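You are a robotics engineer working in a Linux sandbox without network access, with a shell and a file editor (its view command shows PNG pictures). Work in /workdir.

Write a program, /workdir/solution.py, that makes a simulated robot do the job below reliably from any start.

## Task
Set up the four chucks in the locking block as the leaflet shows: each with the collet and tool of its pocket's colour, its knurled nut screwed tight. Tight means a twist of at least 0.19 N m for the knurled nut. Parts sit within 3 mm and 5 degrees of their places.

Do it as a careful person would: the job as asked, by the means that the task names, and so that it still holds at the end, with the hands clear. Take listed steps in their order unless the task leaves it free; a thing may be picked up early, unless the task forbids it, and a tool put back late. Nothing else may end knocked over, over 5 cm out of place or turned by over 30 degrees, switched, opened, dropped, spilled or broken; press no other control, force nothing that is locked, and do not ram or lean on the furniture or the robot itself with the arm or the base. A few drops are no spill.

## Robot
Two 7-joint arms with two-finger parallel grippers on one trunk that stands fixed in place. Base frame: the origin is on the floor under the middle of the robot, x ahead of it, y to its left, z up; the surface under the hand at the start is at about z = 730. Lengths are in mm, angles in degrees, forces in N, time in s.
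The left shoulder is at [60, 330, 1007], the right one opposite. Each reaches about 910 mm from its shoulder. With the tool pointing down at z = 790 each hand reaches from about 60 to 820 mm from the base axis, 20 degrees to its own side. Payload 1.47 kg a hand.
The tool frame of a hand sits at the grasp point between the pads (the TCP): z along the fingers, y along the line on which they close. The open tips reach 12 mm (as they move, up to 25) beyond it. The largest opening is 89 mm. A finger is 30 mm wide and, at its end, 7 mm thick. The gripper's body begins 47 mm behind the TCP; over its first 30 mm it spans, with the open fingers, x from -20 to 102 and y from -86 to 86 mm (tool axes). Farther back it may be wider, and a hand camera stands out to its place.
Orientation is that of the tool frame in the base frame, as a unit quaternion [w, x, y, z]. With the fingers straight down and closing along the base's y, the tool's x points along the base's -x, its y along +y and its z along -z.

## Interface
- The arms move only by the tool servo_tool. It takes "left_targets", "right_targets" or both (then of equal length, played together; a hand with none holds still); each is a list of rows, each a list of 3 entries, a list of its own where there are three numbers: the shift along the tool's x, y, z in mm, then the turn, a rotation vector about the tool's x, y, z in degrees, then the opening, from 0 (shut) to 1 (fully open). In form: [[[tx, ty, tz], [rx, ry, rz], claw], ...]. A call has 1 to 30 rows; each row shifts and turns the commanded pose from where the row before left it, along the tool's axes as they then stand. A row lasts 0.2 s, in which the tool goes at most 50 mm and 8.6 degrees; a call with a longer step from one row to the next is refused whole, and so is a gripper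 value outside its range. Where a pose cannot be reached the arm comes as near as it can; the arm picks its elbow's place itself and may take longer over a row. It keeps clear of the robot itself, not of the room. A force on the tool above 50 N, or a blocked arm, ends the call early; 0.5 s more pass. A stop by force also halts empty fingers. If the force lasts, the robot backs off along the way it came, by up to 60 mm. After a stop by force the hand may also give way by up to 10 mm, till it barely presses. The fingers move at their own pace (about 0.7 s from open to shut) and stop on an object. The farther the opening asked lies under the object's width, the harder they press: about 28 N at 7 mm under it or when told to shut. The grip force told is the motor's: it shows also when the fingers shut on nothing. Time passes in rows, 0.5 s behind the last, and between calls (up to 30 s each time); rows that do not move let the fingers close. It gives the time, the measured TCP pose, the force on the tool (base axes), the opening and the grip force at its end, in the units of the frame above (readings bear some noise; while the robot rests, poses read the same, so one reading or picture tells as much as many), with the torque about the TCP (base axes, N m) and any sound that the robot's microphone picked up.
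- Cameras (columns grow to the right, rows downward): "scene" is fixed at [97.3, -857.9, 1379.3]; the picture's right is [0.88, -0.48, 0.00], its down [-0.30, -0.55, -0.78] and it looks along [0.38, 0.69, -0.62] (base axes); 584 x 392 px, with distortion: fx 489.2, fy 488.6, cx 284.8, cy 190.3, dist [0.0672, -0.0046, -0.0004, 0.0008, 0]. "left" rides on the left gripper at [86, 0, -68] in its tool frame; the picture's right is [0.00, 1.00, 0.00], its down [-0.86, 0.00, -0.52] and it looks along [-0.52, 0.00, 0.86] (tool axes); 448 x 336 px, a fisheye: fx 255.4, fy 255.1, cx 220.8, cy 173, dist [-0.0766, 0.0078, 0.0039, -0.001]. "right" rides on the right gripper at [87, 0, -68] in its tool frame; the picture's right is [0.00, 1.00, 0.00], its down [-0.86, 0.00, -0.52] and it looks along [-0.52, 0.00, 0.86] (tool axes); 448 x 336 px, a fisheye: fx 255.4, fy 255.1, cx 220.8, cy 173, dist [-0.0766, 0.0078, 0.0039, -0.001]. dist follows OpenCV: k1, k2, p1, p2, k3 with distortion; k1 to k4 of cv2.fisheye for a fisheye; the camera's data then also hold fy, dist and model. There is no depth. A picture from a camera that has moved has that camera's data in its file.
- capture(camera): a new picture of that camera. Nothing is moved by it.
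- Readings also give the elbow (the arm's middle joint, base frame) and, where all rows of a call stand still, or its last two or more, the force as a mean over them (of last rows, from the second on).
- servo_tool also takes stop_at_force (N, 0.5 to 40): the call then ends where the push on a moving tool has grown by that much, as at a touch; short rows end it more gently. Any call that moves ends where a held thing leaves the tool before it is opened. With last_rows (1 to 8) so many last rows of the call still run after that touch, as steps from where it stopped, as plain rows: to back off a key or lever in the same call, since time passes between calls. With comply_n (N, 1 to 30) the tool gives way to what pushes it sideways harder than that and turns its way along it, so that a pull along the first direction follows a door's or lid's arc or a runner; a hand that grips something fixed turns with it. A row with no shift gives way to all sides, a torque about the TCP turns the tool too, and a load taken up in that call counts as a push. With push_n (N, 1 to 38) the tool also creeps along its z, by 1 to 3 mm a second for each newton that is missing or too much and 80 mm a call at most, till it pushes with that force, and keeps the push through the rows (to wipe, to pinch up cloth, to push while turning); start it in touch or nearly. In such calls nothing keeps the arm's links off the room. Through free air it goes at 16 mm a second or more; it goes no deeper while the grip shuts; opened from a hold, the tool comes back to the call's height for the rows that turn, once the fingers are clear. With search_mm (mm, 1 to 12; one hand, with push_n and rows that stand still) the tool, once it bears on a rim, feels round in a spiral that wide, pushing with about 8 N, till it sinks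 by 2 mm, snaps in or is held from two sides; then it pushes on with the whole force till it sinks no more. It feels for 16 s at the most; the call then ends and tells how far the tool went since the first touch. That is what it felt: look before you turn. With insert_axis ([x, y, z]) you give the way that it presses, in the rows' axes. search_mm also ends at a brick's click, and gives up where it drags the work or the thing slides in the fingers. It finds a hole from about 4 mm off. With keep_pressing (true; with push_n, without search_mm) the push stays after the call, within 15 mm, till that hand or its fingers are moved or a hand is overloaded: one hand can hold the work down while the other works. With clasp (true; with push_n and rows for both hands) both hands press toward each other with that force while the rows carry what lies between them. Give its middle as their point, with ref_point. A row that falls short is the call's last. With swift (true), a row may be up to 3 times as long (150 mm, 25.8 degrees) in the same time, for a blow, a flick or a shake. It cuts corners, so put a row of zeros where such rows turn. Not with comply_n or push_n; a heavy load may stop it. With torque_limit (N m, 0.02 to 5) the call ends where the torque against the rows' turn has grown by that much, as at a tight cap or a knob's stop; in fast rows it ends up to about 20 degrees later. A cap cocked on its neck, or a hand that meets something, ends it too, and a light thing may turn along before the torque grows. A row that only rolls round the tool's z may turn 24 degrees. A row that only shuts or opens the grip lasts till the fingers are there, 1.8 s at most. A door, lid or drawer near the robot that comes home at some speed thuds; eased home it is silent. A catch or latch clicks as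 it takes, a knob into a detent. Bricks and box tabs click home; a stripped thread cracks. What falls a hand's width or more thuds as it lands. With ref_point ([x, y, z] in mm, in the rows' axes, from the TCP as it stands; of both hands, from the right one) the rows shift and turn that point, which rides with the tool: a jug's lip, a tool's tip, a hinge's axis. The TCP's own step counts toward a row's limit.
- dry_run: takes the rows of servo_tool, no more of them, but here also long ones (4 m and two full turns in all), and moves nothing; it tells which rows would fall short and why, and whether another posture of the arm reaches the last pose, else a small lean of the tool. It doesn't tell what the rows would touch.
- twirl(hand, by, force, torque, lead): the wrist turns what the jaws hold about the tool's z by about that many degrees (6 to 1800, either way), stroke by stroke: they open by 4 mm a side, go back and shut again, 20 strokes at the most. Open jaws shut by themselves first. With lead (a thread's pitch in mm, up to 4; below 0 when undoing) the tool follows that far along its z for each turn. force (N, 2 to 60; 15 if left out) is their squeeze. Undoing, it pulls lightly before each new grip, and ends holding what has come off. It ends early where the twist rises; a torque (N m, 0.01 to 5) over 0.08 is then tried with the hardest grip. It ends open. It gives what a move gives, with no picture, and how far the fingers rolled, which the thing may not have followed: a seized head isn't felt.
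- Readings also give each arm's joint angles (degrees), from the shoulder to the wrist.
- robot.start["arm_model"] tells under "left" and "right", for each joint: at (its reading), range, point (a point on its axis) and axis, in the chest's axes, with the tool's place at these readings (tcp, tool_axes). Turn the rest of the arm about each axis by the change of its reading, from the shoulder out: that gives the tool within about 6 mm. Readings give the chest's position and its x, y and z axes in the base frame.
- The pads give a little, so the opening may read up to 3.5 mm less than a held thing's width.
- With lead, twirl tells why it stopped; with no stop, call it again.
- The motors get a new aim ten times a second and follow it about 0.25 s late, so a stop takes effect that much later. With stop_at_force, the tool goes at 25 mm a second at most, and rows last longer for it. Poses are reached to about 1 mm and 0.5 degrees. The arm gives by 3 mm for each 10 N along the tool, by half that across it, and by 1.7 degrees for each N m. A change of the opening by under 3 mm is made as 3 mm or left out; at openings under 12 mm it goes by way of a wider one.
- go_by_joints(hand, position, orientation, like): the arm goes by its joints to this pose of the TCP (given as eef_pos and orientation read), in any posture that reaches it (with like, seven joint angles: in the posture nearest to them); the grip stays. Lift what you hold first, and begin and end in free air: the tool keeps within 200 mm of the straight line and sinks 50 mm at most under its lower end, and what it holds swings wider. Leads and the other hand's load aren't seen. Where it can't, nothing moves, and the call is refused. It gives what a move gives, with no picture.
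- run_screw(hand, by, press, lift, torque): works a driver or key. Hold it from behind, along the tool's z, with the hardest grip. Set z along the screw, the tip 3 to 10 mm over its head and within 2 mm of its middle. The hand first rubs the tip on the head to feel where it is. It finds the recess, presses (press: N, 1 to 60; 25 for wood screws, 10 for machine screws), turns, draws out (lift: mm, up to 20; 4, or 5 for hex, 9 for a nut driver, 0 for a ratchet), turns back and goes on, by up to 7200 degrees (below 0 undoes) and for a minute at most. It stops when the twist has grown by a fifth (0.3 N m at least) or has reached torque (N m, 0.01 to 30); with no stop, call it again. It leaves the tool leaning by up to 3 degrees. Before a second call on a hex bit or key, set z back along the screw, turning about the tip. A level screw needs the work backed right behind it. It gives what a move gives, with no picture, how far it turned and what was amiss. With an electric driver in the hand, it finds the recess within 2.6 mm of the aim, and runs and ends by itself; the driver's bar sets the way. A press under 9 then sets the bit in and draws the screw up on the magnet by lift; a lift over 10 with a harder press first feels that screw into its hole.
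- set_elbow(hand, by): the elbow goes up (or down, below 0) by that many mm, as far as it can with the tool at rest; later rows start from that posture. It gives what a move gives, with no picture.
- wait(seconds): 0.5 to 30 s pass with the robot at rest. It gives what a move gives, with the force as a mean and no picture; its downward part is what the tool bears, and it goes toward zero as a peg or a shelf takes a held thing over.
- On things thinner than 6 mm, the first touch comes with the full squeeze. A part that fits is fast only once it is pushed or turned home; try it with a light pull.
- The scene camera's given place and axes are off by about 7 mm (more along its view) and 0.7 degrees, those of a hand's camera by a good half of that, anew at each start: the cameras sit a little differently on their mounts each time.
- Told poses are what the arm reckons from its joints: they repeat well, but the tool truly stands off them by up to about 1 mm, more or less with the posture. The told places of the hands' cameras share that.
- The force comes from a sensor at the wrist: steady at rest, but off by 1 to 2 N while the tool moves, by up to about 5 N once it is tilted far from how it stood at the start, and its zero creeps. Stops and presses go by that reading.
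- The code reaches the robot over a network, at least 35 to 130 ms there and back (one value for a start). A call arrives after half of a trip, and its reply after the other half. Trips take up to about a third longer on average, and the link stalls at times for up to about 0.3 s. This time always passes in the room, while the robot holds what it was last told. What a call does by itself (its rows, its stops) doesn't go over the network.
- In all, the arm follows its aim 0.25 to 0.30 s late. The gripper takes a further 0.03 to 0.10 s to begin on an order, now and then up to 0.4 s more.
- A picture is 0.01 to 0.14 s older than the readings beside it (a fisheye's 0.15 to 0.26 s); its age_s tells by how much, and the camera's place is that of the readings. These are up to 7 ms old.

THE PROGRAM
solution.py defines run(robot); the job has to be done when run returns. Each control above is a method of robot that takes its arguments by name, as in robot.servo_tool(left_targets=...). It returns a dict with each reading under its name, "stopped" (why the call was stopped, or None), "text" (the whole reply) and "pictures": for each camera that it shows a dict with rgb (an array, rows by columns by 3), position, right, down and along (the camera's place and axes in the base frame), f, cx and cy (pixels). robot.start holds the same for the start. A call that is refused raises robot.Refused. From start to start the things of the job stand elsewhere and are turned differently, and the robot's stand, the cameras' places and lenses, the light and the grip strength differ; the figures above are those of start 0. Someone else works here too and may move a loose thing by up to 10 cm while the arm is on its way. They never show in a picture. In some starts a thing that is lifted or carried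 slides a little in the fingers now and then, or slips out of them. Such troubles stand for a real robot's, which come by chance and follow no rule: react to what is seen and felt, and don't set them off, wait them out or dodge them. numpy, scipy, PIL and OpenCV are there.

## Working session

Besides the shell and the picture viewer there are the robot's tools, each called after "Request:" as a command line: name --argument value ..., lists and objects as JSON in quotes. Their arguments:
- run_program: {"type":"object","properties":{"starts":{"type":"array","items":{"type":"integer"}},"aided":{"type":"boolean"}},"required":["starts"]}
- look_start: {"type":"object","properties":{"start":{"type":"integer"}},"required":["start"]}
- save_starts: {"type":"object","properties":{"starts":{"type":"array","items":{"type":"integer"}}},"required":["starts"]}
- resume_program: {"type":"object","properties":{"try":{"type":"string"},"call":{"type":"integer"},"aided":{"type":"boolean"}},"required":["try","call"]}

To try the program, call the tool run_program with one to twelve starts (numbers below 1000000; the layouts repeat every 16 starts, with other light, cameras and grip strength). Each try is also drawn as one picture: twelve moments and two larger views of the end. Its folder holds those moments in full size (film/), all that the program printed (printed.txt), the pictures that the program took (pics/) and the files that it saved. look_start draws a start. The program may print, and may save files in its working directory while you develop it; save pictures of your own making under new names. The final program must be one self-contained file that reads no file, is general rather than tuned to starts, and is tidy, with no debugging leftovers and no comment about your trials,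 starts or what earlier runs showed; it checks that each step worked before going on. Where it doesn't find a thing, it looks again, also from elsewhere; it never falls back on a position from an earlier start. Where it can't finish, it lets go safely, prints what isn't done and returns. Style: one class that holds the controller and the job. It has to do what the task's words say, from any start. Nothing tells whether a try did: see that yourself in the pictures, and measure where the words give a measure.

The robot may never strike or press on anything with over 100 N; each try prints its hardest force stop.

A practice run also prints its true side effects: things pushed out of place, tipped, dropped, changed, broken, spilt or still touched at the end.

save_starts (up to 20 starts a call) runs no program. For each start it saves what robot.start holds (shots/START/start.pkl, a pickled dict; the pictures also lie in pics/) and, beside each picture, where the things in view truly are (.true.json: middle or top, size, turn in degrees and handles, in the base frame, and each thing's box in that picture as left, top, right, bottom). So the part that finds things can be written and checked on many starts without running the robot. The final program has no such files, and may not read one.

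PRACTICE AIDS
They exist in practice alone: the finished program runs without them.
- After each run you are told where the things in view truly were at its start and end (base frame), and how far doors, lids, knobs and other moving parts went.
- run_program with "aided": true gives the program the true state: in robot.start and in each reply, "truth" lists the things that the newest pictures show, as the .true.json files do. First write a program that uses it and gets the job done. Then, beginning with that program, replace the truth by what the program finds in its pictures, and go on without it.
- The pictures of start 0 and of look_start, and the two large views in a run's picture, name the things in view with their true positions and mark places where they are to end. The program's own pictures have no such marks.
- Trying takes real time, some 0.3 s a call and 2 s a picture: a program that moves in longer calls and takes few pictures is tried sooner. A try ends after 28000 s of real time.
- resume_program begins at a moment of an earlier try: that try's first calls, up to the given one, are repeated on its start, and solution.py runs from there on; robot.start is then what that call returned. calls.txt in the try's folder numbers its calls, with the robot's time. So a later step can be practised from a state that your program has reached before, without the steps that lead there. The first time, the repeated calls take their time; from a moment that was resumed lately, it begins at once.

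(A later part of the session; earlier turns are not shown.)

```bash
cd /workdir/src; cat s0_head.py s1_geom.py
```

```text
"""Set up four collet chucks in the locking block: chucks, collets, tools, then nuts.

Lengths are in mm and angles in degrees. A pose is a 4 x 4 matrix. Unless said otherwise it is given in
the site frame, whose origin lies on the board under the middle of the block, with y along the block.
A part's own frame has its origin at the end that goes in first, z along its axis and, for a chuck,
x through the two slots of its flange.
"""
from functools import lru_cache
from itertools import product
from types import SimpleNamespace as Record

import cv2
import numpy as np
from scipy import ndimage
from scipy.optimize import least_squares
from scipy.spatial.transform import Rotation

cv2.setNumThreads(1)

SIDES = {'left': 1, 'right': -1}
FULL_OPENING = 88.8
UP = np.array([0.0, 0.0, 1.0])

RED, YELLOW, GREEN, BLUE, BLACK, STEEL, TABLE, WOOD, WHITE, GREY, FLANK, UNKNOWN = range(12)
COLOURS = ('red', 'yellow', 'green', 'blue')

# The fixtures on the board: x range, y range, top, and what the top and the sides look like.
TABLE_TOP, BLOCK_TOP, STAND_TOP = -12.0, 54.0, 51.5
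BOARD = (-190, 130, -400, 400, 0.0, WOOD, WOOD)
BLOCK = (-40, 40, -155, 155, BLOCK_TOP, GREY, FLANK)
STAND = (-84, 69, 211, 364, STAND_TOP, WHITE, FLANK)
STRIP = (-163, -127, 137, 353, 7.5, WHITE, FLANK)
RACK = (24, 56, -371, -189, 24.0, WHITE, FLANK)
POCKETS = [(0.0, 112.5 - 75 * k) for k in range(4)]
RACK_HOLES = [(40.0, y) for y in (-305, -355, -255, -205)]
STAND_HOLES = list(product((-50.0, 35.0), (245.0, 330.0)))
STRIP_HOLES = [(-145.0, 155.0 + 60 * k) for k in range(4)]
KEYS = [(x - 3.8, x + 3.8, y - 7.3, y + 7.3, BLOCK_TOP + 5, BLACK, BLACK)
        for x in (-21.3, 21.3) for _, y in POCKETS]
CLAMPS = [(x - 13, x + 13, y - 13, y + 13, 10.0, BLACK, BLACK) for x in (-34, 34) for y in (-150, 150)]
FIXTURES = [BOARD, BLOCK, STAND, STRIP, RACK] + KEYS + CLAMPS
TABLE_EDGES = ((-240, -630), (500, 630))
LEAFLET = Record(width=420.0, length=304.0, lean=30.0)

# Outlines of the parts, round from the lower end: radius, height, and the look from there to the next.
OUTLINES = {
    ('chuck', None): ((0, 0, STEEL), (8.5, 0, STEEL), (16.2, 48.4, BLACK), (22.8, 48.6, BLACK), (22.9, 64.2, BLACK),
                      (16.1, 64.7, STEEL), (15.2, 92.5, STEEL), (12.8, 92.5, UNKNOWN), (9.8, 69, UNKNOWN),
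                      (0, 69, UNKNOWN)),
    ('nut', None): ((16.5, 0, BLACK), (19.5, 0, BLACK), (20.7, 1.5, BLACK), (21, 17.1, BLACK), (18.2, 22.4, BLACK),
                    (10.3, 22.4, BLACK), (11.8, 18.5, BLACK), (15.5, 12, BLACK), (16.5, 0, BLACK)),
    **{('collet', c): ((r, 0, STEEL), (9, 0, STEEL), (12.3, 22.8, c), (12.5, 30.2, c), (9.9, 30.2, c), (9.9, 34.4, c),
                       (r + 0.25, 33.8, UNKNOWN), (r, 0, UNKNOWN)) for c, r in enumerate((3, 4, 5, 6))},
    **{('tool', c): ((0, 0, STEEL), (r, 0, STEEL), (r, 36, c), (r, 52, STEEL), (r, end - point, STEEL), (0, end, STEEL))
       for c, r, end, point in ((RED, 3, 92, 2), (YELLOW, 4, 94, 1), (BLUE, 6, 82, 6))},
    ('tool', GREEN): ((0, 0, STEEL), (5, 0, STEEL), (5, 36, GREEN), (5, 52, BLACK), (5, 70, BLACK), (2, 71, BLACK),
                      (2, 78, BLACK), (0, 78, BLACK)),
}
SLOT_HALF_WIDTH = 8.2

# How each material shows in a picture: the middle and the spread of its tints (see tints).
TINTS = (
    (RED, (-0.6, 0.63, -0.14), (0.35, 0.2, 0.08)), (YELLOW, (-0.35, 0.1, 0.6), (0.33, 0.045, 0.2)),
    (GREEN, (-0.62, -0.55, 0.2), (0.33, 0.17, 0.09)), (BLUE, (-0.6, -0.3, -0.63), (0.33, 0.1, 0.11)),
    (BLACK, (-1.4, -0.01, -0.06), (0.33, 0.03, 0.06)), (BLACK, (-1.3, -0.06, -0.17), (0.33, 0.025, 0.04)),
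    (BLACK, (-0.92, -0.095, -0.235), (0.25, 0.022, 0.025)),
    (STEEL, (-0.5, -0.01, -0.03), (0.18, 0.025, 0.04)), (STEEL, (-0.45, -0.057, -0.136), (0.27, 0.025, 0.04)),
    (STEEL, (-0.25, -0.1, -0.21), (0.36, 0.022, 0.03)), (STEEL, (-0.6, -0.17, -0.28), (0.28, 0.045, 0.05)),
    (TABLE, (-0.43, -0.28, -0.39), (0.12, 0.028, 0.025)), (TABLE, (-0.75, -0.24, -0.34), (0.2, 0.04, 0.04)),
    (WOOD, (-0.03, 0.0, 0.0), (0.14, 0.012, 0.025)), (WOOD, (-0.5, 0.012, 0.02), (0.22, 0.018, 0.03)),
    (WHITE, (0.2, -0.08, -0.176), (0.14, 0.014, 0.02)), (GREY, (0.1, -0.1, -0.227), (0.17, 0.014, 0.02)),
    (FLANK, (-0.45, -0.026, -0.073), (0.2, 0.022, 0.04)),
)
FULL_EVIDENCE = 25
# The shares of a part's contour that must have an edge on them for it to be still there, and to be newly found.
PRESENT_SHARE, SURE_SHARE = 0.28, 0.36
# Each part is sought by its most telling patch: the patch's height along the part's axis.
PATCH_HEIGHT = {'chuck': 56.0, 'collet': 29.0, 'tool': 44.0, 'nut': 11.0}
# For each kind, in the leaflet's order. Taking: the stretch of it that the pads may hold, the heights on it that the
# hand may aim at, and the one about which it may pivot in the pads. Placing: the height of its lower end once seated,
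# the push that it gets, and, counted from the seat, where a try begins, where it is home, where it can no longer fall
# out, and where it may be let go.
KINDS = {
    'chuck': Record(width=32.0, zone=(66, 92), aims=(80, 85), pivot=82,
                    seat=6.0, push=10.0, mouth=9.0, home=2.5, caught=9.0, drop=0.0),
    'collet': Record(width=25.0, zone=(24, 30), aims=(28.5, 32), pivot=27,
                     seat=76.0, push=4.0, mouth=16.0, home=13.0, caught=13.0, drop=12.0),
    'tool': Record(width=None, zone=(46, 70), aims=(62,), pivot=66,
                   seat=76.0, push=4.0, mouth=36.5, home=22.0, caught=22.0, drop=8.0),
    'nut': Record(width=42.0, zone=(3, 17), aims=(14, 11), pivot=12,
                  seat=93.0, push=5.0, mouth=8.0, home=2.5, caught=2.5, drop=0.5),
}
# Where a part that catches is tried next: shifts toward and across the camera, and a turn about its axis.
SHIFTED_TRIES = [(x, y, 0) for x, y in ((0, 0), (-1.5, 0), (1.5, 0), (0, 1.4), (0, -1.4), (-3, 0), (3, 0), (-1.7, 1.5),
                                        (1.7, -1.5), (-1.7, -1.5), (1.7, 1.5), (-4.5, 0), (4.5, 0))]
TURNED_TRIES = [(0, 0, turn) for turn in (0, 3, -3, 6, -6, 9, -9)]
THREAD_LEAD, NUT_TRAVEL, NUT_TWIST = 1.5, 5.0, 0.3
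# The tool's height as each spell of turning begins, and the lowest at which the palm stays over the tools' tips.
TWIRL_HEIGHTS, TWIRL_FLOOR = (130, 127, 127, 127, 127, 127), 125
# The gripper's body, its camera and the wrist, as boxes in the tool frame.
BODY_BOXES = [((-20, -55, -80), (20, 55, -47)), ((66, -23, -95), (106, 23, -50)), ((-39, -60, -150), (39, 60, -77)),
              ((30, -14, -165), (98, 14, -92)), ((-46, -46, -290), (46, 46, -150))]
MAP_CORNER, MAP_SHAPE, MAP_CELL = np.array([-420, -760]), (500, 760), 2.0


# ---------------------------------------------------------------------------------------------- geometry

def unit(v):
    v = np.asarray(v, float)
    return v / np.maximum(np.linalg.norm(v, axis=-1, keepdims=True), 1e-9)


def pose(position=(0, 0, 0), turn=(0, 0, 0)):
    """The pose at a position, turned by a rotation vector."""
    frame = np.eye(4)
    frame[:3, :3] = Rotation.from_rotvec(np.array(turn, float), degrees=True).as_matrix()
    frame[:3, 3] = position
    return frame


def turned(axis, angle):
    return pose(turn=angle * np.eye(3)['xyz'.index(axis)])


def pose_along(position, z_axis, x_hint=(1.0, 0.01, 0.02)):
    """The pose at a position with the given z, and x as near to a hint as can be."""
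    frame = pose(position)
    y_axis = unit(np.cross(z_axis, x_hint))
    frame[:3, :3] = np.stack([np.cross(y_axis, unit(z_axis)), y_axis, unit(z_axis)], 1)
    return frame


def inverse(frame):
    return np.linalg.inv(frame)


def carried(frame, points):
    """Points given in a frame (or in each of many), in the frame's parent."""
    if frame.ndim == 2:
        return np.asarray(points) @ frame[:3, :3].T + frame[:3, 3]
    return np.asarray(points) @ frame[:, :3, :3].transpose(0, 2, 1) + frame[:, None, :3, 3]


def turn_between(a, b):
    """The rotation vector, in a's axes, that takes pose a to pose b."""
    return Rotation.from_matrix(a[:3, :3].T @ b[:3, :3]).as_rotvec(degrees=True)


def angle_between(u, v):
    return np.degrees(np.arccos(np.clip(np.sum(unit(u) * unit(v), -1), -1, 1)))


def grid(*axes):
    return np.stack(np.meshgrid(*axes, indexing='ij'), -1).reshape(-1, len(axes)).astype(float)


def box_skin(low, high, spacing):
    """Points on the faces of a box."""
    points = grid(*[np.linspace(a, b, int(np.ceil(abs(b - a) / spacing)) + 1) for a, b in zip(low, high)])
    return points[(np.isclose(points, low) | np.isclose(points, high)).any(1)]


def circle(centre, radius, count):
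    """Points on a level circle, and the tangents there."""
    angles = (np.arange(count) + 0.5) * 2 * np.pi / count
    radial = np.stack([np.cos(angles), np.sin(angles), 0 * angles], 1)
    return np.hstack([np.asarray(centre) + radius * radial, np.cross(UP, radial)])


def line(start, end, count):
    """Points on a line, and the tangents there."""
    start, end = np.array(start, float), np.array(end, float)
    points = start + (np.arange(count)[:, None] + 0.5) / count * (end - start)
    return np.hstack([points, np.tile(unit(end - start), (count, 1))])


def cast_on_part(model, origins, rays, slots=True):
    """How far rays go till they meet a part (all in its own frame), and what they meet."""
    (ox, oy, oz), (dx, dy, dz) = np.broadcast_to(origins, rays.shape).T, rays.T
    dz = np.where(np.abs(dz) < 1e-6, 1e-6, dz)
    depth, look = np.full(len(rays), np.inf), np.full(len(rays), UNKNOWN)
    outline = OUTLINES[model]
    for (r0, z0, material), (r1, z1, _) in zip(outline, outline[1:]):
        if z0 == z1:
            t = (z0 - oz) / dz
            radius = np.hypot(ox + t * dx, oy + t * dy)
            hits = [(t, (radius - r0) * (radius - r1) <= 0)]
        else:
            slope = (r1 - r0) / (z1 - z0)
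            base, gain = r0 + slope * (oz - z0), slope * dz
            a, b = dx * dx + dy * dy - gain * gain + 1e-12, ox * dx + oy * dy - base * gain
            square = b * b - a * (ox * ox + oy * oy - base * base)
            root = np.sqrt(np.maximum(square, 0))
            hits = [(t, (square > 0) & ((oz + t * dz - z0) * (oz + t * dz - z1) <= 0))
                    for t in ((-b - root) / a, (root - b) / a)]
        for t, met in hits:
            if slots and model[0] == 'chuck' and material == BLACK:
                met &= np.abs(oy + t * dy) > SLOT_HALF_WIDTH
            met &= (t > 0) & (t < depth)
            depth[met], look[met] = t[met], material
    return depth, look


def cast_on_box(box, origin, rays):
    """How far rays go till they meet a fixture, and whether they meet its top."""
    near, far = np.zeros(len(rays), np.float32), np.full(len(rays), np.inf, np.float32)
    for k, span in enumerate((box[0:2], box[2:4], (TABLE_TOP, box[4]))):
        a, b = [np.float32(side - origin[k]) / rays[:, k] for side in span]
        entry = np.minimum(a, b)
        near, far = np.maximum(near, entry), np.minimum(far, np.maximum(a, b))
    return np.where(near < far, near, np.inf), entry >= near


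@lru_cache(None)
def length_of(model):
    return max(z for _, z, _ in OUTLINES[model])


def top_of(part):
    return carried(part.pose, skin_of(part.model, 4.0))[:, 2].max()


@lru_cache(None)
def skin_of(model, spacing=2.0):
    """Points all over a part."""
    outline = np.array(OUTLINES[model], float)[:, :2]
    rings = np.vstack([np.linspace(a, b, int(np.linalg.norm(b - a) / spacing) + 2)[:-1]
                       for a, b in zip(outline, outline[1:])])
    return np.vstack([circle(z * UP, r, int(2 * np.pi * r / spacing) + 1)[:, :3] for r, z in rings])


def finger_tip(width):
    """How far the finger tips reach beyond the tool's origin at an opening."""
    return np.sqrt(55 ** 2 - (width / 2 - 9) ** 2) - 29.9


def finger_boxes(width):
    """The fingers' blades, ribs, knuckles and links, as boxes in the tool frame."""
    tip, half = finger_tip(width), width / 2
    boxes = [((-16, half, tip - 42), (16, half + 7, tip)),
             ((-10, half + 7, tip - 42), (10, half + 15, tip - 7)),
             ((-18, max(half - 8, 0), tip - 56), (18, half + 18, tip - 39)),
             ((-9, max(half - 8, 0), -75), (9, half + 33, tip - 54))]
    return [(np.multiply(low, (1, s, 1)), np.multiply(high, (1, s, 1))) for low, high in boxes for s in (1, -1)]


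# ---------------------------------------------------------------------------------------------- pictures

def project(view, points):
    """Pixel places of points in a hand camera's picture."""
    local = (points - view.eye[:3, 3]) @ view.eye[:3, :3]
    radius = np.hypot(local[..., 0], local[..., 1]) + 1e-9
    angle = np.minimum(np.arctan2(radius, local[..., 2]), 1.5)
    f, centre, dist = view.lens
    square = angle * angle
    scale = angle * (1 + square * (dist[0] + square * (dist[1] + square * (dist[2] + square * dist[3])))) / radius
    return local[..., :2] * scale[..., None] * f + centre


@lru_cache(4)
def lens_rays(lens, shape):
    """The direction of each pixel in the camera's own axes."""
    f, centre, dist = lens
    plane = (grid(np.arange(shape[0]), np.arange(shape[1]))[:, ::-1] - centre) / f
    bent = angle = np.linalg.norm(plane, axis=1) + 1e-9
    for _ in range(12):
        angle = bent / np.polyval(list(dist[::-1]) + [1], angle ** 2)
    rays = np.column_stack([plane * (np.sin(angle) / bent)[:, None], np.cos(angle)])
    return rays.reshape(shape + (3,)).astype(np.float32)


def sample(image, pixels, border=0):
    """An image's values at pixel places of any shape."""
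    flat = pixels.reshape(-1, 2).astype(np.float32)
    padded = np.resize(flat, (len(flat) // 256 + 1, 256, 2))
    values = cv2.remap(image, padded, None, cv2.INTER_LINEAR, borderValue=border)
    return values.reshape((-1,) + image.shape[2:])[:len(flat)].reshape(pixels.shape[:-1] + image.shape[2:])


def hull_mask(view, clouds):
    """The pixels that any of some convex clouds of points covers."""
    mask = np.zeros(view.rgb.shape[:2], np.uint8)
    for cloud in clouds:
        cv2.fillConvexPoly(mask, cv2.convexHull(np.round(project(view, cloud)).astype(np.int32)), 1)
    return mask > 0


def matched_edges(view, contour, reach):
    """Those of a contour's points that have an edge within some pixels: the points, the edges, their normals."""
    pixels = project(view, contour[:, :3])
    normals = unit(project(view, contour[:, :3] + 0.1 * contour[:, 3:]) - pixels)[:, ::-1] * (-1, 1)
    steps = np.arange(-reach - 1, reach + 1.01, 0.5)
    profile = sample(view.smooth, pixels[:, None] + steps[:, None] * normals[:, None]).astype(np.float32) / 256
    slope = np.linalg.norm(profile[:, 2:] - profile[:, :-2], axis=2)
    peak, rows = slope[:, 1:-1].argmax(1) + 1, np.arange(len(pixels))
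    before, top, after = slope[rows, peak - 1], slope[rows, peak], slope[rows, peak + 1]
    offset = steps[peak + 1] + 0.25 * np.clip((before - after) / np.minimum(before - 2 * top + after, -1e-6), -2, 2)
    edges = pixels + offset[:, None] * normals
    found = (top >= before) & (top >= after) & (top > 6) & (sample(view.clear, edges) > 0)
    return contour[found, :3], edges[found], normals[found]


def edge_misses(view, points, edges, normals):
    return np.sum((project(view, points) - edges) * normals, 1)
```

```bash
cd /workdir/src; cat s2_see.py s3_fine.py
```

```text
def fixture_contour():
    """The edges of the fixtures' tops, as points with tangents."""
    pieces = []
    for x0, x1, y0, y1, z, _, _ in (BOARD, BLOCK, STAND, STRIP, RACK):
        pieces += [line((x, y0, z), (x, y1, z), (y1 - y0) // 16) for x in (x0, x1)]
        pieces += [line((x0, y, z), (x1, y, z), (x1 - x0) // 12) for y in (y0, y1)]
    for x, y in POCKETS:
        rim = circle((x, y, BLOCK_TOP), 15.8, 24)
        pieces += [rim[np.abs(rim[:, 0]) < 12], line((-29, y - 17, BLOCK_TOP), (-29, y + 17, BLOCK_TOP), 6)]
        pieces += [line((-31, y + side, BLOCK_TOP), (-37, y + side, BLOCK_TOP), 2) for side in (-20, 20)]
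    pieces += [circle((x, y, STAND_TOP), 16.2, 12) for x, y in STAND_HOLES]
    return np.vstack(pieces)


def fixture_backdrop(view, leaflet):
    """For each pixel, how far off the bare table, fixture or leaflet is, and what it looks like there."""
    origin = view.eye[:3, 3]
    rays = view.rays.reshape(-1, 3) @ view.eye[:3, :3].T.astype(np.float32) + np.float32(1e-9)
    depth = np.float32(TABLE_TOP - origin[2]) / np.minimum(rays[:, 2], -0.05)
    look = np.full(len(rays), TABLE, np.uint8)
    for box in FIXTURES:
        skin = box_skin((box[0], box[2], TABLE_TOP), (box[1], box[3], box[4]), 60)
        near = np.flatnonzero(cv2.dilate(hull_mask(view, [skin]).astype(np.uint8), None, iterations=2))
        distance, on_top = cast_on_box(box, origin, rays[near])
        first = distance < depth[near]
        depth[near[first]], look[near[first]] = distance[first], np.where(on_top[first], box[5], box[6])
    x, y, z = (origin.astype(np.float32) + depth[:, None] * rays).T
    (x0, y0), (x1, y1) = TABLE_EDGES
    look[(x < x0 + 5) | (x > x1) | (y < y0 + 5) | (y > y1 - 5)] = UNKNOWN
    for holes, top, radius, inside in ((POCKETS, BLOCK_TOP, 15.8, BLACK), (STAND_HOLES, STAND_TOP, 16.2, UNKNOWN),
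                                       (STRIP_HOLES, STRIP[4], 10.7, FLANK), (RACK_HOLES, RACK[4], 6, UNKNOWN)):
        level = np.flatnonzero(np.abs(z - top) < 0.1)
        for hole in holes:
            look[level[np.hypot(x[level] - hole[0], y[level] - hole[1]) < radius]] = inside
    for colour, (_, middle) in enumerate(POCKETS):
        look[(np.abs(y - middle) < 20) & (np.abs(x + 35) < 6) & (z > BLOCK_TOP - 30) & (z < BLOCK_TOP + 1)] = colour
    if leaflet is not None:
        local, heading = carried(inverse(leaflet), origin), rays @ leaflet[:3, :3].astype(np.float32)
        distance = -local[0] / np.maximum(heading[:, 0], 1e-3)
        across, up = local[1] + distance * heading[:, 1], local[2] + distance * heading[:, 2]
        met = (distance > 0) & (distance < depth) & (np.abs(across) < LEAFLET.width / 2 + 5) & (up < LEAFLET.length)
        depth[met], look[met] = distance[met], UNKNOWN
    return depth.reshape(view.clear.shape), look.reshape(view.clear.shape)


def sprite(view, part):
    """The pixels round a part in a view, with its depth and look at each."""
    cloud = carried(part.pose, skin_of(part.model, 8.0))
    where = np.nonzero(cv2.dilate(hull_mask(view, [cloud]).astype(np.uint8), None))
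    eye = inverse(part.pose) @ view.eye
    return (where,) + cast_on_part(part.model, eye[:3, 3], view.rays[where] @ eye[:3, :3].T, part.slots_known)


def tints(rgb, wood):
    """Brightness and two hue ratios of colours, as logarithms and against the colour of the board."""
    ratio = np.log((rgb + np.float32(12)) / (np.float32(wood) + 12))
    return ratio @ np.array([[1 / 3, 1, 0], [1 / 3, -1, 1], [1 / 3, 0, -1]], np.float32)


def make_view(hand, picture, width):
    """A picture with its lens, the told place of its camera and the pixels that the fingers leave clear."""
    rgb = np.ascontiguousarray(picture['rgb'], np.uint8)
    mount = pose(picture['position'])
    mount[:3, :3] = Rotation.from_matrix(np.column_stack([picture[k] for k in ('right', 'down', 'along')])).as_matrix()
    lens = (picture['f'], picture['fy']), (picture['cx'], picture['cy']), tuple(picture['dist'])
    smooth = (cv2.GaussianBlur(rgb.astype(np.float32), (0, 0), 0.8) * 256).astype(np.uint16)
    return Record(hand=hand, rgb=rgb, smooth=smooth, mount=mount, lens=lens, width=width,
                  rays=lens_rays(lens, rgb.shape[:2]))


def clear_pixels(view, tool, margin):
    """Where a picture shows neither the hand's own fingers nor the dark rim of the lens."""
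    clouds = [carried(tool, box_skin(low, high, 12)) for low, high in finger_boxes(view.width)]
    hidden = hull_mask(view, clouds).astype(np.uint8)
    hidden[-12:] = 1
    hidden[view.rays[..., 2] < 0.52] = 1
    hidden[0] = hidden[:, [0, -1]] = 1
    return 1 - cv2.dilate(hidden, None, iterations=margin)


def likeness(view, wood):
    """For each material, ten times the log likelihood of each pixel."""
    tint = np.moveaxis(tints(view.smooth / np.float32(256), wood), -1, 0)
    density = np.full((UNKNOWN + 1,) + view.clear.shape, 1, np.float32)
    for material, middle, spread in TINTS:
        square = sum(((t - m) / s) ** 2 for t, m, s in zip(tint, middle, spread))
        density[material] += (1 + square / 6) ** -4.5 / np.float32(np.prod(spread))
    return (10 * np.log(density)).astype(np.int8)


def stage(view, parts):
    """Set how strongly each pixel speaks for each material of a part, over the fixtures and the given parts."""
    depth, look = view.bare_depth.copy(), view.bare_look.copy()
    sprites = {}
    for part in parts:
        key = part.pose.tobytes()
        where, distance, met = sprites[key] = view.sprites.get(key) or sprite(view, part)
        first = distance < depth[where]
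        depth[where], look[where] = np.where(first, distance, depth[where]), np.where(first, met, look[where])
    expected = view.like[:TABLE].max(0) - FULL_EVIDENCE
    for shift in ((0, 0), (2, 0), (-2, 0), (0, 2), (0, -2)):
        expected = np.maximum(expected, np.take_along_axis(view.like, np.roll(look, shift, (0, 1))[None], 0)[0])
    view.evidence = np.maximum(view.like[:TABLE] - expected, -FULL_EVIDENCE)
    view.open_to = np.where((look != UNKNOWN) & (view.clear > 0), depth + 3, 0).astype(np.float16)
    view.depth, view.sprites = depth.astype(np.float16), sprites


def pixels_in_sight(view, points):
    """Rows and columns of points, and whether the view has anything to say about each."""
    columns, rows = np.moveaxis(np.rint(project(view, points)).astype(np.int32), -1, 0)
    rows, columns = rows.clip(0, view.clear.shape[0] - 1), columns.clip(0, view.clear.shape[1] - 1)
    offset = points - view.eye[:3, 3]
    return rows, columns, np.einsum('...k,...k', offset, offset) < view.open_to[rows, columns].astype(np.float32) ** 2


@lru_cache(None)
def aspects(model, count=200):
    """What is seen of a part from every third degree off its axis: points, their materials and the area of each."""
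    length, step = length_of(model), 0.5 if model[0] == 'tool' else 1.0
    radius = max(r for r, _, _ in OUTLINES[model])
    reach = np.hypot(radius, length / 2)
    plane = grid(np.arange(-reach, reach, step), np.arange(step / 2 - radius, radius, step), [200])
    points, materials, areas = [], [], []
    for angle in range(0, 181, 3):
        frame = pose(UP * length / 2) @ turned('y', angle)
        origins, rays = carried(frame, plane), np.tile(-frame[:3, 2], (len(plane), 1))
        depth, look = cast_on_part(model, origins, rays, slots=False)
        met = np.flatnonzero(look != UNKNOWN)
        chosen = met[(np.arange(count) * 0.618034 % 1 * len(met)).astype(int)]
        points.append((origins + depth.clip(0, 400)[:, None] * rays)[chosen] - UP * PATCH_HEIGHT[model[0]])
        materials.append(look[chosen])
        areas.append(len(met) * step * step / count)
    return np.float32(points), np.array(materials), np.array(areas)


def weigh(model, patches, axes, views, count=200):
    """For many placings of a part: the area that speaks for it less that against it, and the area in sight."""
    points, materials, areas = aspects(model)
    score, sight, total = np.zeros(len(axes)), np.zeros(len(axes)), 1e-9
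    for view in views:
        toward = unit(view.eye[:3, 3] - patches)
        aspect = np.rint(angle_between(toward, axes) / 3).astype(int)
        side = unit(np.cross(axes, toward))
        frames = np.stack([np.cross(side, axes), side, axes], 1)
        rows, columns, seen = pixels_in_sight(view, points[aspect, :count] @ frames + patches[:, None])
        weight = 1 / max(np.linalg.norm(view.eye[:3, 3] - patches[0]), 150)
        area = weight * areas[aspect] * points.shape[1] / count
        score += area * (view.evidence[materials[aspect, :count], rows, columns] * seen).sum(1) / FULL_EVIDENCE
        sight += area * seen.sum(1)
        total += weight
    return score / total, sight / total


def best_views(views, point, count):
    """The nearest views in which neither the fingers nor a fixture hide a point."""
    showing = []
    for view in views:
        row, column, _ = pixels_in_sight(view, point + 8 * UP)
        distance = np.linalg.norm(view.eye[:3, 3] - point - 8 * UP)
        if view.clear[row, column] and view.bare_depth[row, column] > distance - 3:
            showing.append((distance, view))
    return [view for _, view in sorted(showing, key=lambda pair: pair[0])[:count]]


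def map_cells(points):
    """The cells of a height map in which points lie."""
    cells = ((points[..., :2] - MAP_CORNER.astype(points.dtype)) / MAP_CELL + 0.5).astype(np.int32)
    return cells[..., 0].clip(0, MAP_SHAPE[0] - 1), cells[..., 1].clip(0, MAP_SHAPE[1] - 1)


@lru_cache(None)
def fixture_map():
    """The heights of the table and the fixtures, with their holes open."""
    x, y = (np.indices(MAP_SHAPE).T * MAP_CELL + MAP_CORNER).T
    height = np.full(MAP_SHAPE, TABLE_TOP, np.float32)
    for x0, x1, y0, y1, top, _, _ in FIXTURES:
        height[(x >= x0) & (x <= x1) & (y >= y0) & (y <= y1) & (height < top)] = top
    for holes, radius in ((POCKETS, 17.5), (STAND_HOLES, 17.5), (STRIP_HOLES, 12), (RACK_HOLES, 8)):
        for hole in holes:
            height[np.hypot(x - hole[0], y - hole[1]) < radius] = 0
    return height


def height_over_fixtures(points):
    """How far a cloud of points (or each of many) could sink till it meets the table or a fixture."""
    return (points[..., 2] - fixture_map()[map_cells(points)]).min(-1)


def merit(model, patches, axes, views, count=200):
    """How well many placings of a part fit the views, less a charge for sinking into a fixture or floating."""
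    score, sight = weigh(model, patches, axes, views, count)
    side = unit(np.cross(axes, (0.01, 0.02, 1)) + (1e-3, 0, 0))
    skin = (skin_of(model, 8.0) - UP * PATCH_HEIGHT[model[0]]) * (0.9, 0.9, 1)
    gap = height_over_fixtures(skin @ np.stack([np.cross(side, axes), side, axes], 1) + patches[:, None])
    return score - sight * np.minimum(0.02 * np.maximum(-2 - gap, 0) + 0.01 * np.maximum(gap - 4, 0), 0.3)


def climb(model, patch, axis, views, shift, lean, rounds=10):
    """Improve a part's placing by random tries in ever finer steps."""
    random = np.random.default_rng(0)
    for step in np.geomspace(1, 0.15, rounds):
        noise = random.normal(size=(24, 6)) * step
        noise = np.vstack([np.zeros(6), noise, -noise])
        patches, axes = patch + noise[:, :3] * shift, unit(axis + noise[:, 3:] * np.radians(lean))
        elite = np.argsort(-merit(model, patches, axes, views, 200 if step < 0.4 else 80))[:7]
        patch, axis = patches[elite].mean(0), unit(axes[elite].mean(0))
    return patch, axis


def new_part(model, patch, axis):
    frame = pose_along(patch - PATCH_HEIGHT[model[0]] * axis, axis)
    return Record(model=model, pose=frame, slots_known=False, seated=False, sure=False)


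def patch_of(part):
    return carried(part.pose, UP * PATCH_HEIGHT[part.model[0]])


def support(part, views):
    """The area that speaks for a part where it is believed to be, and the area in sight."""
    return [value[0] for value in weigh(part.model, patch_of(part)[None], part.pose[None, :3, 2], views)]


@lru_cache(None)
def directions(count=90):
    """Unit vectors spread evenly over the sphere."""
    z, angle = np.linspace(1, -1, count), np.arange(count) * 2.399963
    return np.column_stack([np.sqrt(1 - z * z) * np.cos(angle), np.sqrt(1 - z * z) * np.sin(angle), z])


def fit_at(model, seed, views):
    """The best pose of a part with its patch near a point."""
    axes = directions()
    axes = axes[np.argsort(-weigh(model, np.tile(seed, (len(axes), 1)), axes, views, 80)[0])]
    other = axes[angle_between(axes, axes[0]) > 60][0]
    starts = ((UP, 7.0, 0.0), (axes[0], 6.0, 14.0), (other, 6.0, 14.0))
    patches, axes = np.stack([climb(model, seed, axis, views, *steps) for axis, *steps in starts], 1)
    best = np.argmax(merit(model, patches, axes, views) * (1.05, 1, 1))
    return new_part(model, patches[best], axes[best])


def seeds(materials, views):
    """For each material, the points over the table at which the views agree in showing it."""
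    xs, ys = [np.arange(low, high, 5) for low, high in zip(*TABLE_EDGES)]
    floor = grid(xs[xs < 300], ys, [0])
    floor[:, 2] = ndimage.grey_closing(fixture_map(), 21)[map_cells(floor)]
    lifts = np.array([5, 13, 21, 29, 44, 56])
    points = (floor + lifts[:, None, None] * UP).astype(np.float32)
    votes, voters = np.zeros((len(materials),) + points.shape[:2], np.float32), np.full(points.shape[:2], 0.5)
    for view in views:
        rows, columns, seen = pixels_in_sight(view, points)
        votes += (view.evidence[:, rows, columns][materials] > FULL_EVIDENCE / 2) * seen
        voters += seen
    found = {}
    for material, vote in zip(materials, votes):
        share = (vote / voters * (voters > 2)).reshape(len(lifts), -1, len(ys))
        share = ndimage.gaussian_filter(share, (0, 1, 1) if material != BLACK else (0, 2, 2))
        peaks = np.flatnonzero((share == ndimage.maximum_filter(share, (3, 7, 7))) & (share > 0.15))
        peaks = peaks[np.argsort(-share.ravel()[peaks])][:16 if material == BLACK else 3]
        found[material] = points.reshape(-1, 3)[peaks].astype(float)
    return found


@lru_cache(None)
def rims_of(model, slots):
    """The circles at the corners of a part's outline, and the edges of a chuck's slots."""
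    rims = np.vstack([circle(z * UP, r, int(2 * r) + 8) for r, z in sorted({v[:2] for v in OUTLINES[model]}) if r > 2])
    if model[0] != 'chuck' or not slots:
        return rims
    rims = rims[(np.hypot(rims[:, 0], rims[:, 1]) < 17) | (np.abs(rims[:, 1]) > SLOT_HALF_WIDTH)]
    walls = [line((x * 15, y * SLOT_HALF_WIDTH, z), (x * 21, y * SLOT_HALF_WIDTH, z), 4)
             for x, y, z in product((1, -1), (1, -1), (48.4, 64.4))]
    walls += [line((x * 21.5, y * SLOT_HALF_WIDTH, z), (x * 21.5, y * SLOT_HALF_WIDTH, z + 5), 2)
              for x, y, z in product((1, -1), (1, -1), (48.4, 59.4))]
    return np.vstack([rims] + walls)


def contour_of(part, view):
    """The rims and flanks of a part that a view shows, as points with tangents in the site."""
    eye = (inverse(part.pose) @ view.eye)[:3, 3]
    pieces, outline = [rims_of(part.model, part.slots_known)], OUTLINES[part.model]
    for (r0, z0, _), (r1, z1, _) in zip(outline, outline[1:]):
        if z1 - z0 > 3:
            cosine = (r0 + (r1 - r0) / (z1 - z0) * (eye[2] - z0)) / (np.hypot(eye[0], eye[1]) + 1e-9)
            for side in (1, -1) if abs(cosine) < 1 else ():
                angle = np.arctan2(eye[1], eye[0]) + side * np.arccos(cosine)
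                radial = np.array([np.cos(angle), np.sin(angle), 0])
                pieces.append(line(r0 * radial + z0 * UP, r1 * radial + z1 * UP, int((z1 - z0) / 3)))
    contour = np.vstack(pieces)
    if part.model[0] == 'chuck' and part.slots_known:
        contour = contour[(np.abs(contour[:, 0]) < 21.6) | (np.abs(contour[:, 1]) > SLOT_HALF_WIDTH)]
    distance = np.linalg.norm(contour[:, :3] - eye, axis=1)
    shown = cast_on_part(part.model, eye, unit(contour[:, :3] - eye), part.slots_known)[0] > distance - 1.5
    contour = np.hstack([carried(part.pose, contour[:, :3]), contour[:, 3:] @ part.pose[:3, :3].T])
    rows, columns, _ = pixels_in_sight(view, contour[:, :3])
    return contour[shown & (view.clear[rows, columns] > 0) & (view.depth[rows, columns] > distance - 5)]


def moved(part, frame):
    return Record(**{**vars(part), 'pose': frame})


def polish(part, views, slack, axes=None, reaches=(4, 3, 2, 1.5)):
    """Fit a part's pose to the edges in views, and tell which share of its contour has an edge on it.

    Slack is how far the pose may be off: three shifts and three turns, in the given axes or the site's.
    """
    pivot = pose(patch_of(part))
    pivot[:3, :3] = np.eye(3) if axes is None else axes[:3, :3]
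    first, slack = inverse(pivot) @ part.pose, np.array(slack, float)
    values, share = np.zeros(6), 0.0

    def change(values):
        return pivot @ pose(values[:3] * slack[:3], values[3:] * slack[3:])

    for reach in reaches:
        contours = [contour_of(part, view) for view in views]
        matches = [(view, *matched_edges(view, contour, reach)) for view, contour in zip(views, contours) if len(contour)]
        if not matches:
            break
        back = inverse(change(values))

        def misses(values):
            shift = change(values) @ back
            return np.concatenate([edge_misses(view, carried(shift, points), *rest) for view, points, *rest in matches])

        miss = misses(values)
        slopes = np.column_stack([(misses(values + step) - miss) / 0.01 for step in np.eye(6) * 0.01])
        step = np.zeros(6)
        for _ in range(5):
            weights = 0.5 / (1 + ((miss + slopes @ step) / (0.3 * reach)) ** 2)
            step = -np.linalg.solve(slopes.T * weights @ slopes + np.eye(6), slopes.T * weights @ miss + values)
        values = values + step
        part = moved(part, change(values) @ first)
        share = np.sum(np.exp(-(miss + slopes @ step) ** 2)) / sum(map(len, contours))
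    return part, share


def find_slots(part, views):
    """The chuck turned about its axis till the slots in its flange lie as the views show."""
    angles, score = np.arange(0, 180, 4), np.zeros(45)
    for view in views:
        where, distance, look = sprite(view, Record(**{**vars(part), 'slots_known': False}))
        flange = tuple(index[(look == BLACK) & (distance < view.open_to[where])][::3] for index in where)
        black, steel = view.evidence[BLACK][flange], view.evidence[STEEL][flange]
        for k, angle in enumerate(angles):
            eye = inverse(part.pose @ turned('z', angle)) @ view.eye
            look = cast_on_part(part.model, eye[:3, 3], view.rays[flange] @ eye[:3, :3].T)[1]
            score[k] += black[look == BLACK].sum() + steel[look == STEEL].sum()
    smooth = ndimage.gaussian_filter1d(score, 1.0, mode='wrap')
    return Record(**{**vars(part), 'pose': part.pose @ turned('z', angles[smooth.argmax()]), 'slots_known': True})


def set_down(part, axis):
    """The part with the given axis, its patch where it was, lowered onto the fixtures."""
    frame = pose_along(patch_of(part) - PATCH_HEIGHT[part.model[0]] * axis, axis, part.pose[:3, 0] + 0.01 * part.pose[:3, 1])
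    frame[2, 3] -= height_over_fixtures(carried(frame, skin_of(part.model) * (0.85, 0.85, 1)))
    return moved(part, frame)


def settle(part, views, seats, hops=0):
    """The pose near a part's rough one that fits the views best, and how well; a standing or seated one is favoured.

    While the fit is poor, up to so many random hops from the best pose so far are tried as well.
    """
    fits, random = [], np.random.default_rng(0)

    def consider(start, slack=(4, 4, 4, 15, 15, 15), reaches=(4, 3, 2, 1.5), favour=1.0):
        fit, share = polish(start, views, slack, reaches=reaches)
        score, sight = support(fit, views)
        fits.append((share * favour * (1 + score / (sight + 1)), fit, share * favour))
        fits.sort(key=lambda entry: -entry[0])

    axes = [part.pose[:3, 2]]
    if part.model[0] == 'nut':
        axes += [-part.pose[:3, 2], -UP] + [carried(turned(a, t), UP) for a in 'xy' for t in (27, -27)]
    elif part.model[0] == 'chuck':
        axes += [-part.pose[:3, 2]]
    for axis in axes:
        consider(new_part(part.model, patch_of(part), axis))
    for rest in [set_down(part, UP)] + [moved(part, seat.pose) for seat in seats]:
        if np.linalg.norm(patch_of(rest) - patch_of(part)) < 10:
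            consider(rest, (4, 4, 0.3, 0, 0, 0), favour=1.12)
    for k in range(hops):
        if fits[0][2] > 0.5:
            break
        base = fits[k % 2][1]
        axis = unit((base.pose[:3, 2] if k % 3 else UP) + 0.3 * random.normal(size=3))
        consider(new_part(part.model, patch_of(base) + 4 * random.normal(size=3), axis), reaches=(8, 5, 3, 1.5))
    return fits[0][1:]


def fit_in_hand(part, view):
    """The pose of a held part: much as it is believed to be, unless the view fits far better once it has slid."""
    kept, kept_share = polish(part, [view], (0.15, 0.5, 0.15, 0.5, 0.1, 1), view.tool, (3, 2))
    grip, rivals = pose(carried(part.pose, KINDS[part.model[0]].pivot * UP)), []
    grip[:3, :3] = view.tool[:3, :3]
    slides = [(along, turn, 1) for along in (0, -5, 5, -11) for turn in (0, -7, 7, -15, 15)]
    slides += [(0, turn, 3) for turn in range(-96, 97, 6) if kept_share < 0.4]
    for along, turn, play in slides:
        start = moved(part, grip @ turned('y', turn) @ inverse(grip) @ part.pose @ pose(along * UP))
        fit, share = polish(start, [view], (0.5 * play, 0.5, 1.5 * play, 0.5, 2 * play, 2), view.tool, (6, 3, 2))
        rivals.append((fit, share - 0.003 * min(part_gap(fit, part), 20)))
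    best, share = max(rivals, key=lambda rival: rival[1])
    return (best, share, kept_share) if share > kept_share + 0.2 else (kept, share, kept_share)


def part_gap(a, b):
    """How far the ends of two placings of a part lie apart."""
    ends = UP * [[0], [max(length_of(a.model), 40)]]
    return np.linalg.norm(carried(a.pose, ends) - carried(b.pose, ends), axis=1).max()


@lru_cache(None)
def core_of(model):
    """A map by height and radius of what lies well inside a part's material."""
    section = np.zeros((101, 31), np.uint8)
    cv2.fillPoly(section, [np.rint(np.array(OUTLINES[model])[:, :2] + (0, 2)).astype(np.int32)], 1)
    return cv2.erode(section, None, iterations=2)


def coincide(a, b):
    """Whether two parts would fill the same room."""
    for first, second in ((a, b), (b, a)):
        x, y, z = carried(inverse(second.pose) @ first.pose, skin_of(first.model, 4.0)).T
        if core_of(second.model)[(z + 2.5).astype(int).clip(0, 100), (np.hypot(x, y) + 0.5).astype(int).clip(0, 30)].sum() > 5:
            return True
    return a.model == b.model and np.linalg.norm(patch_of(a) - patch_of(b)) < 15


def with_slots(part, views):
    """The part with, if it is a chuck, the turn of its slots worked out."""
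    if part.model[0] != 'chuck':
        return part
    part = find_slots(part, views)
    return polish(part, views, (1, 1, 0.1, 0, 0, 4), part.pose, (2, 1.5))[0]


def is_standing(part):
    return angle_between(part.pose[:3, 2], UP) < 2
```

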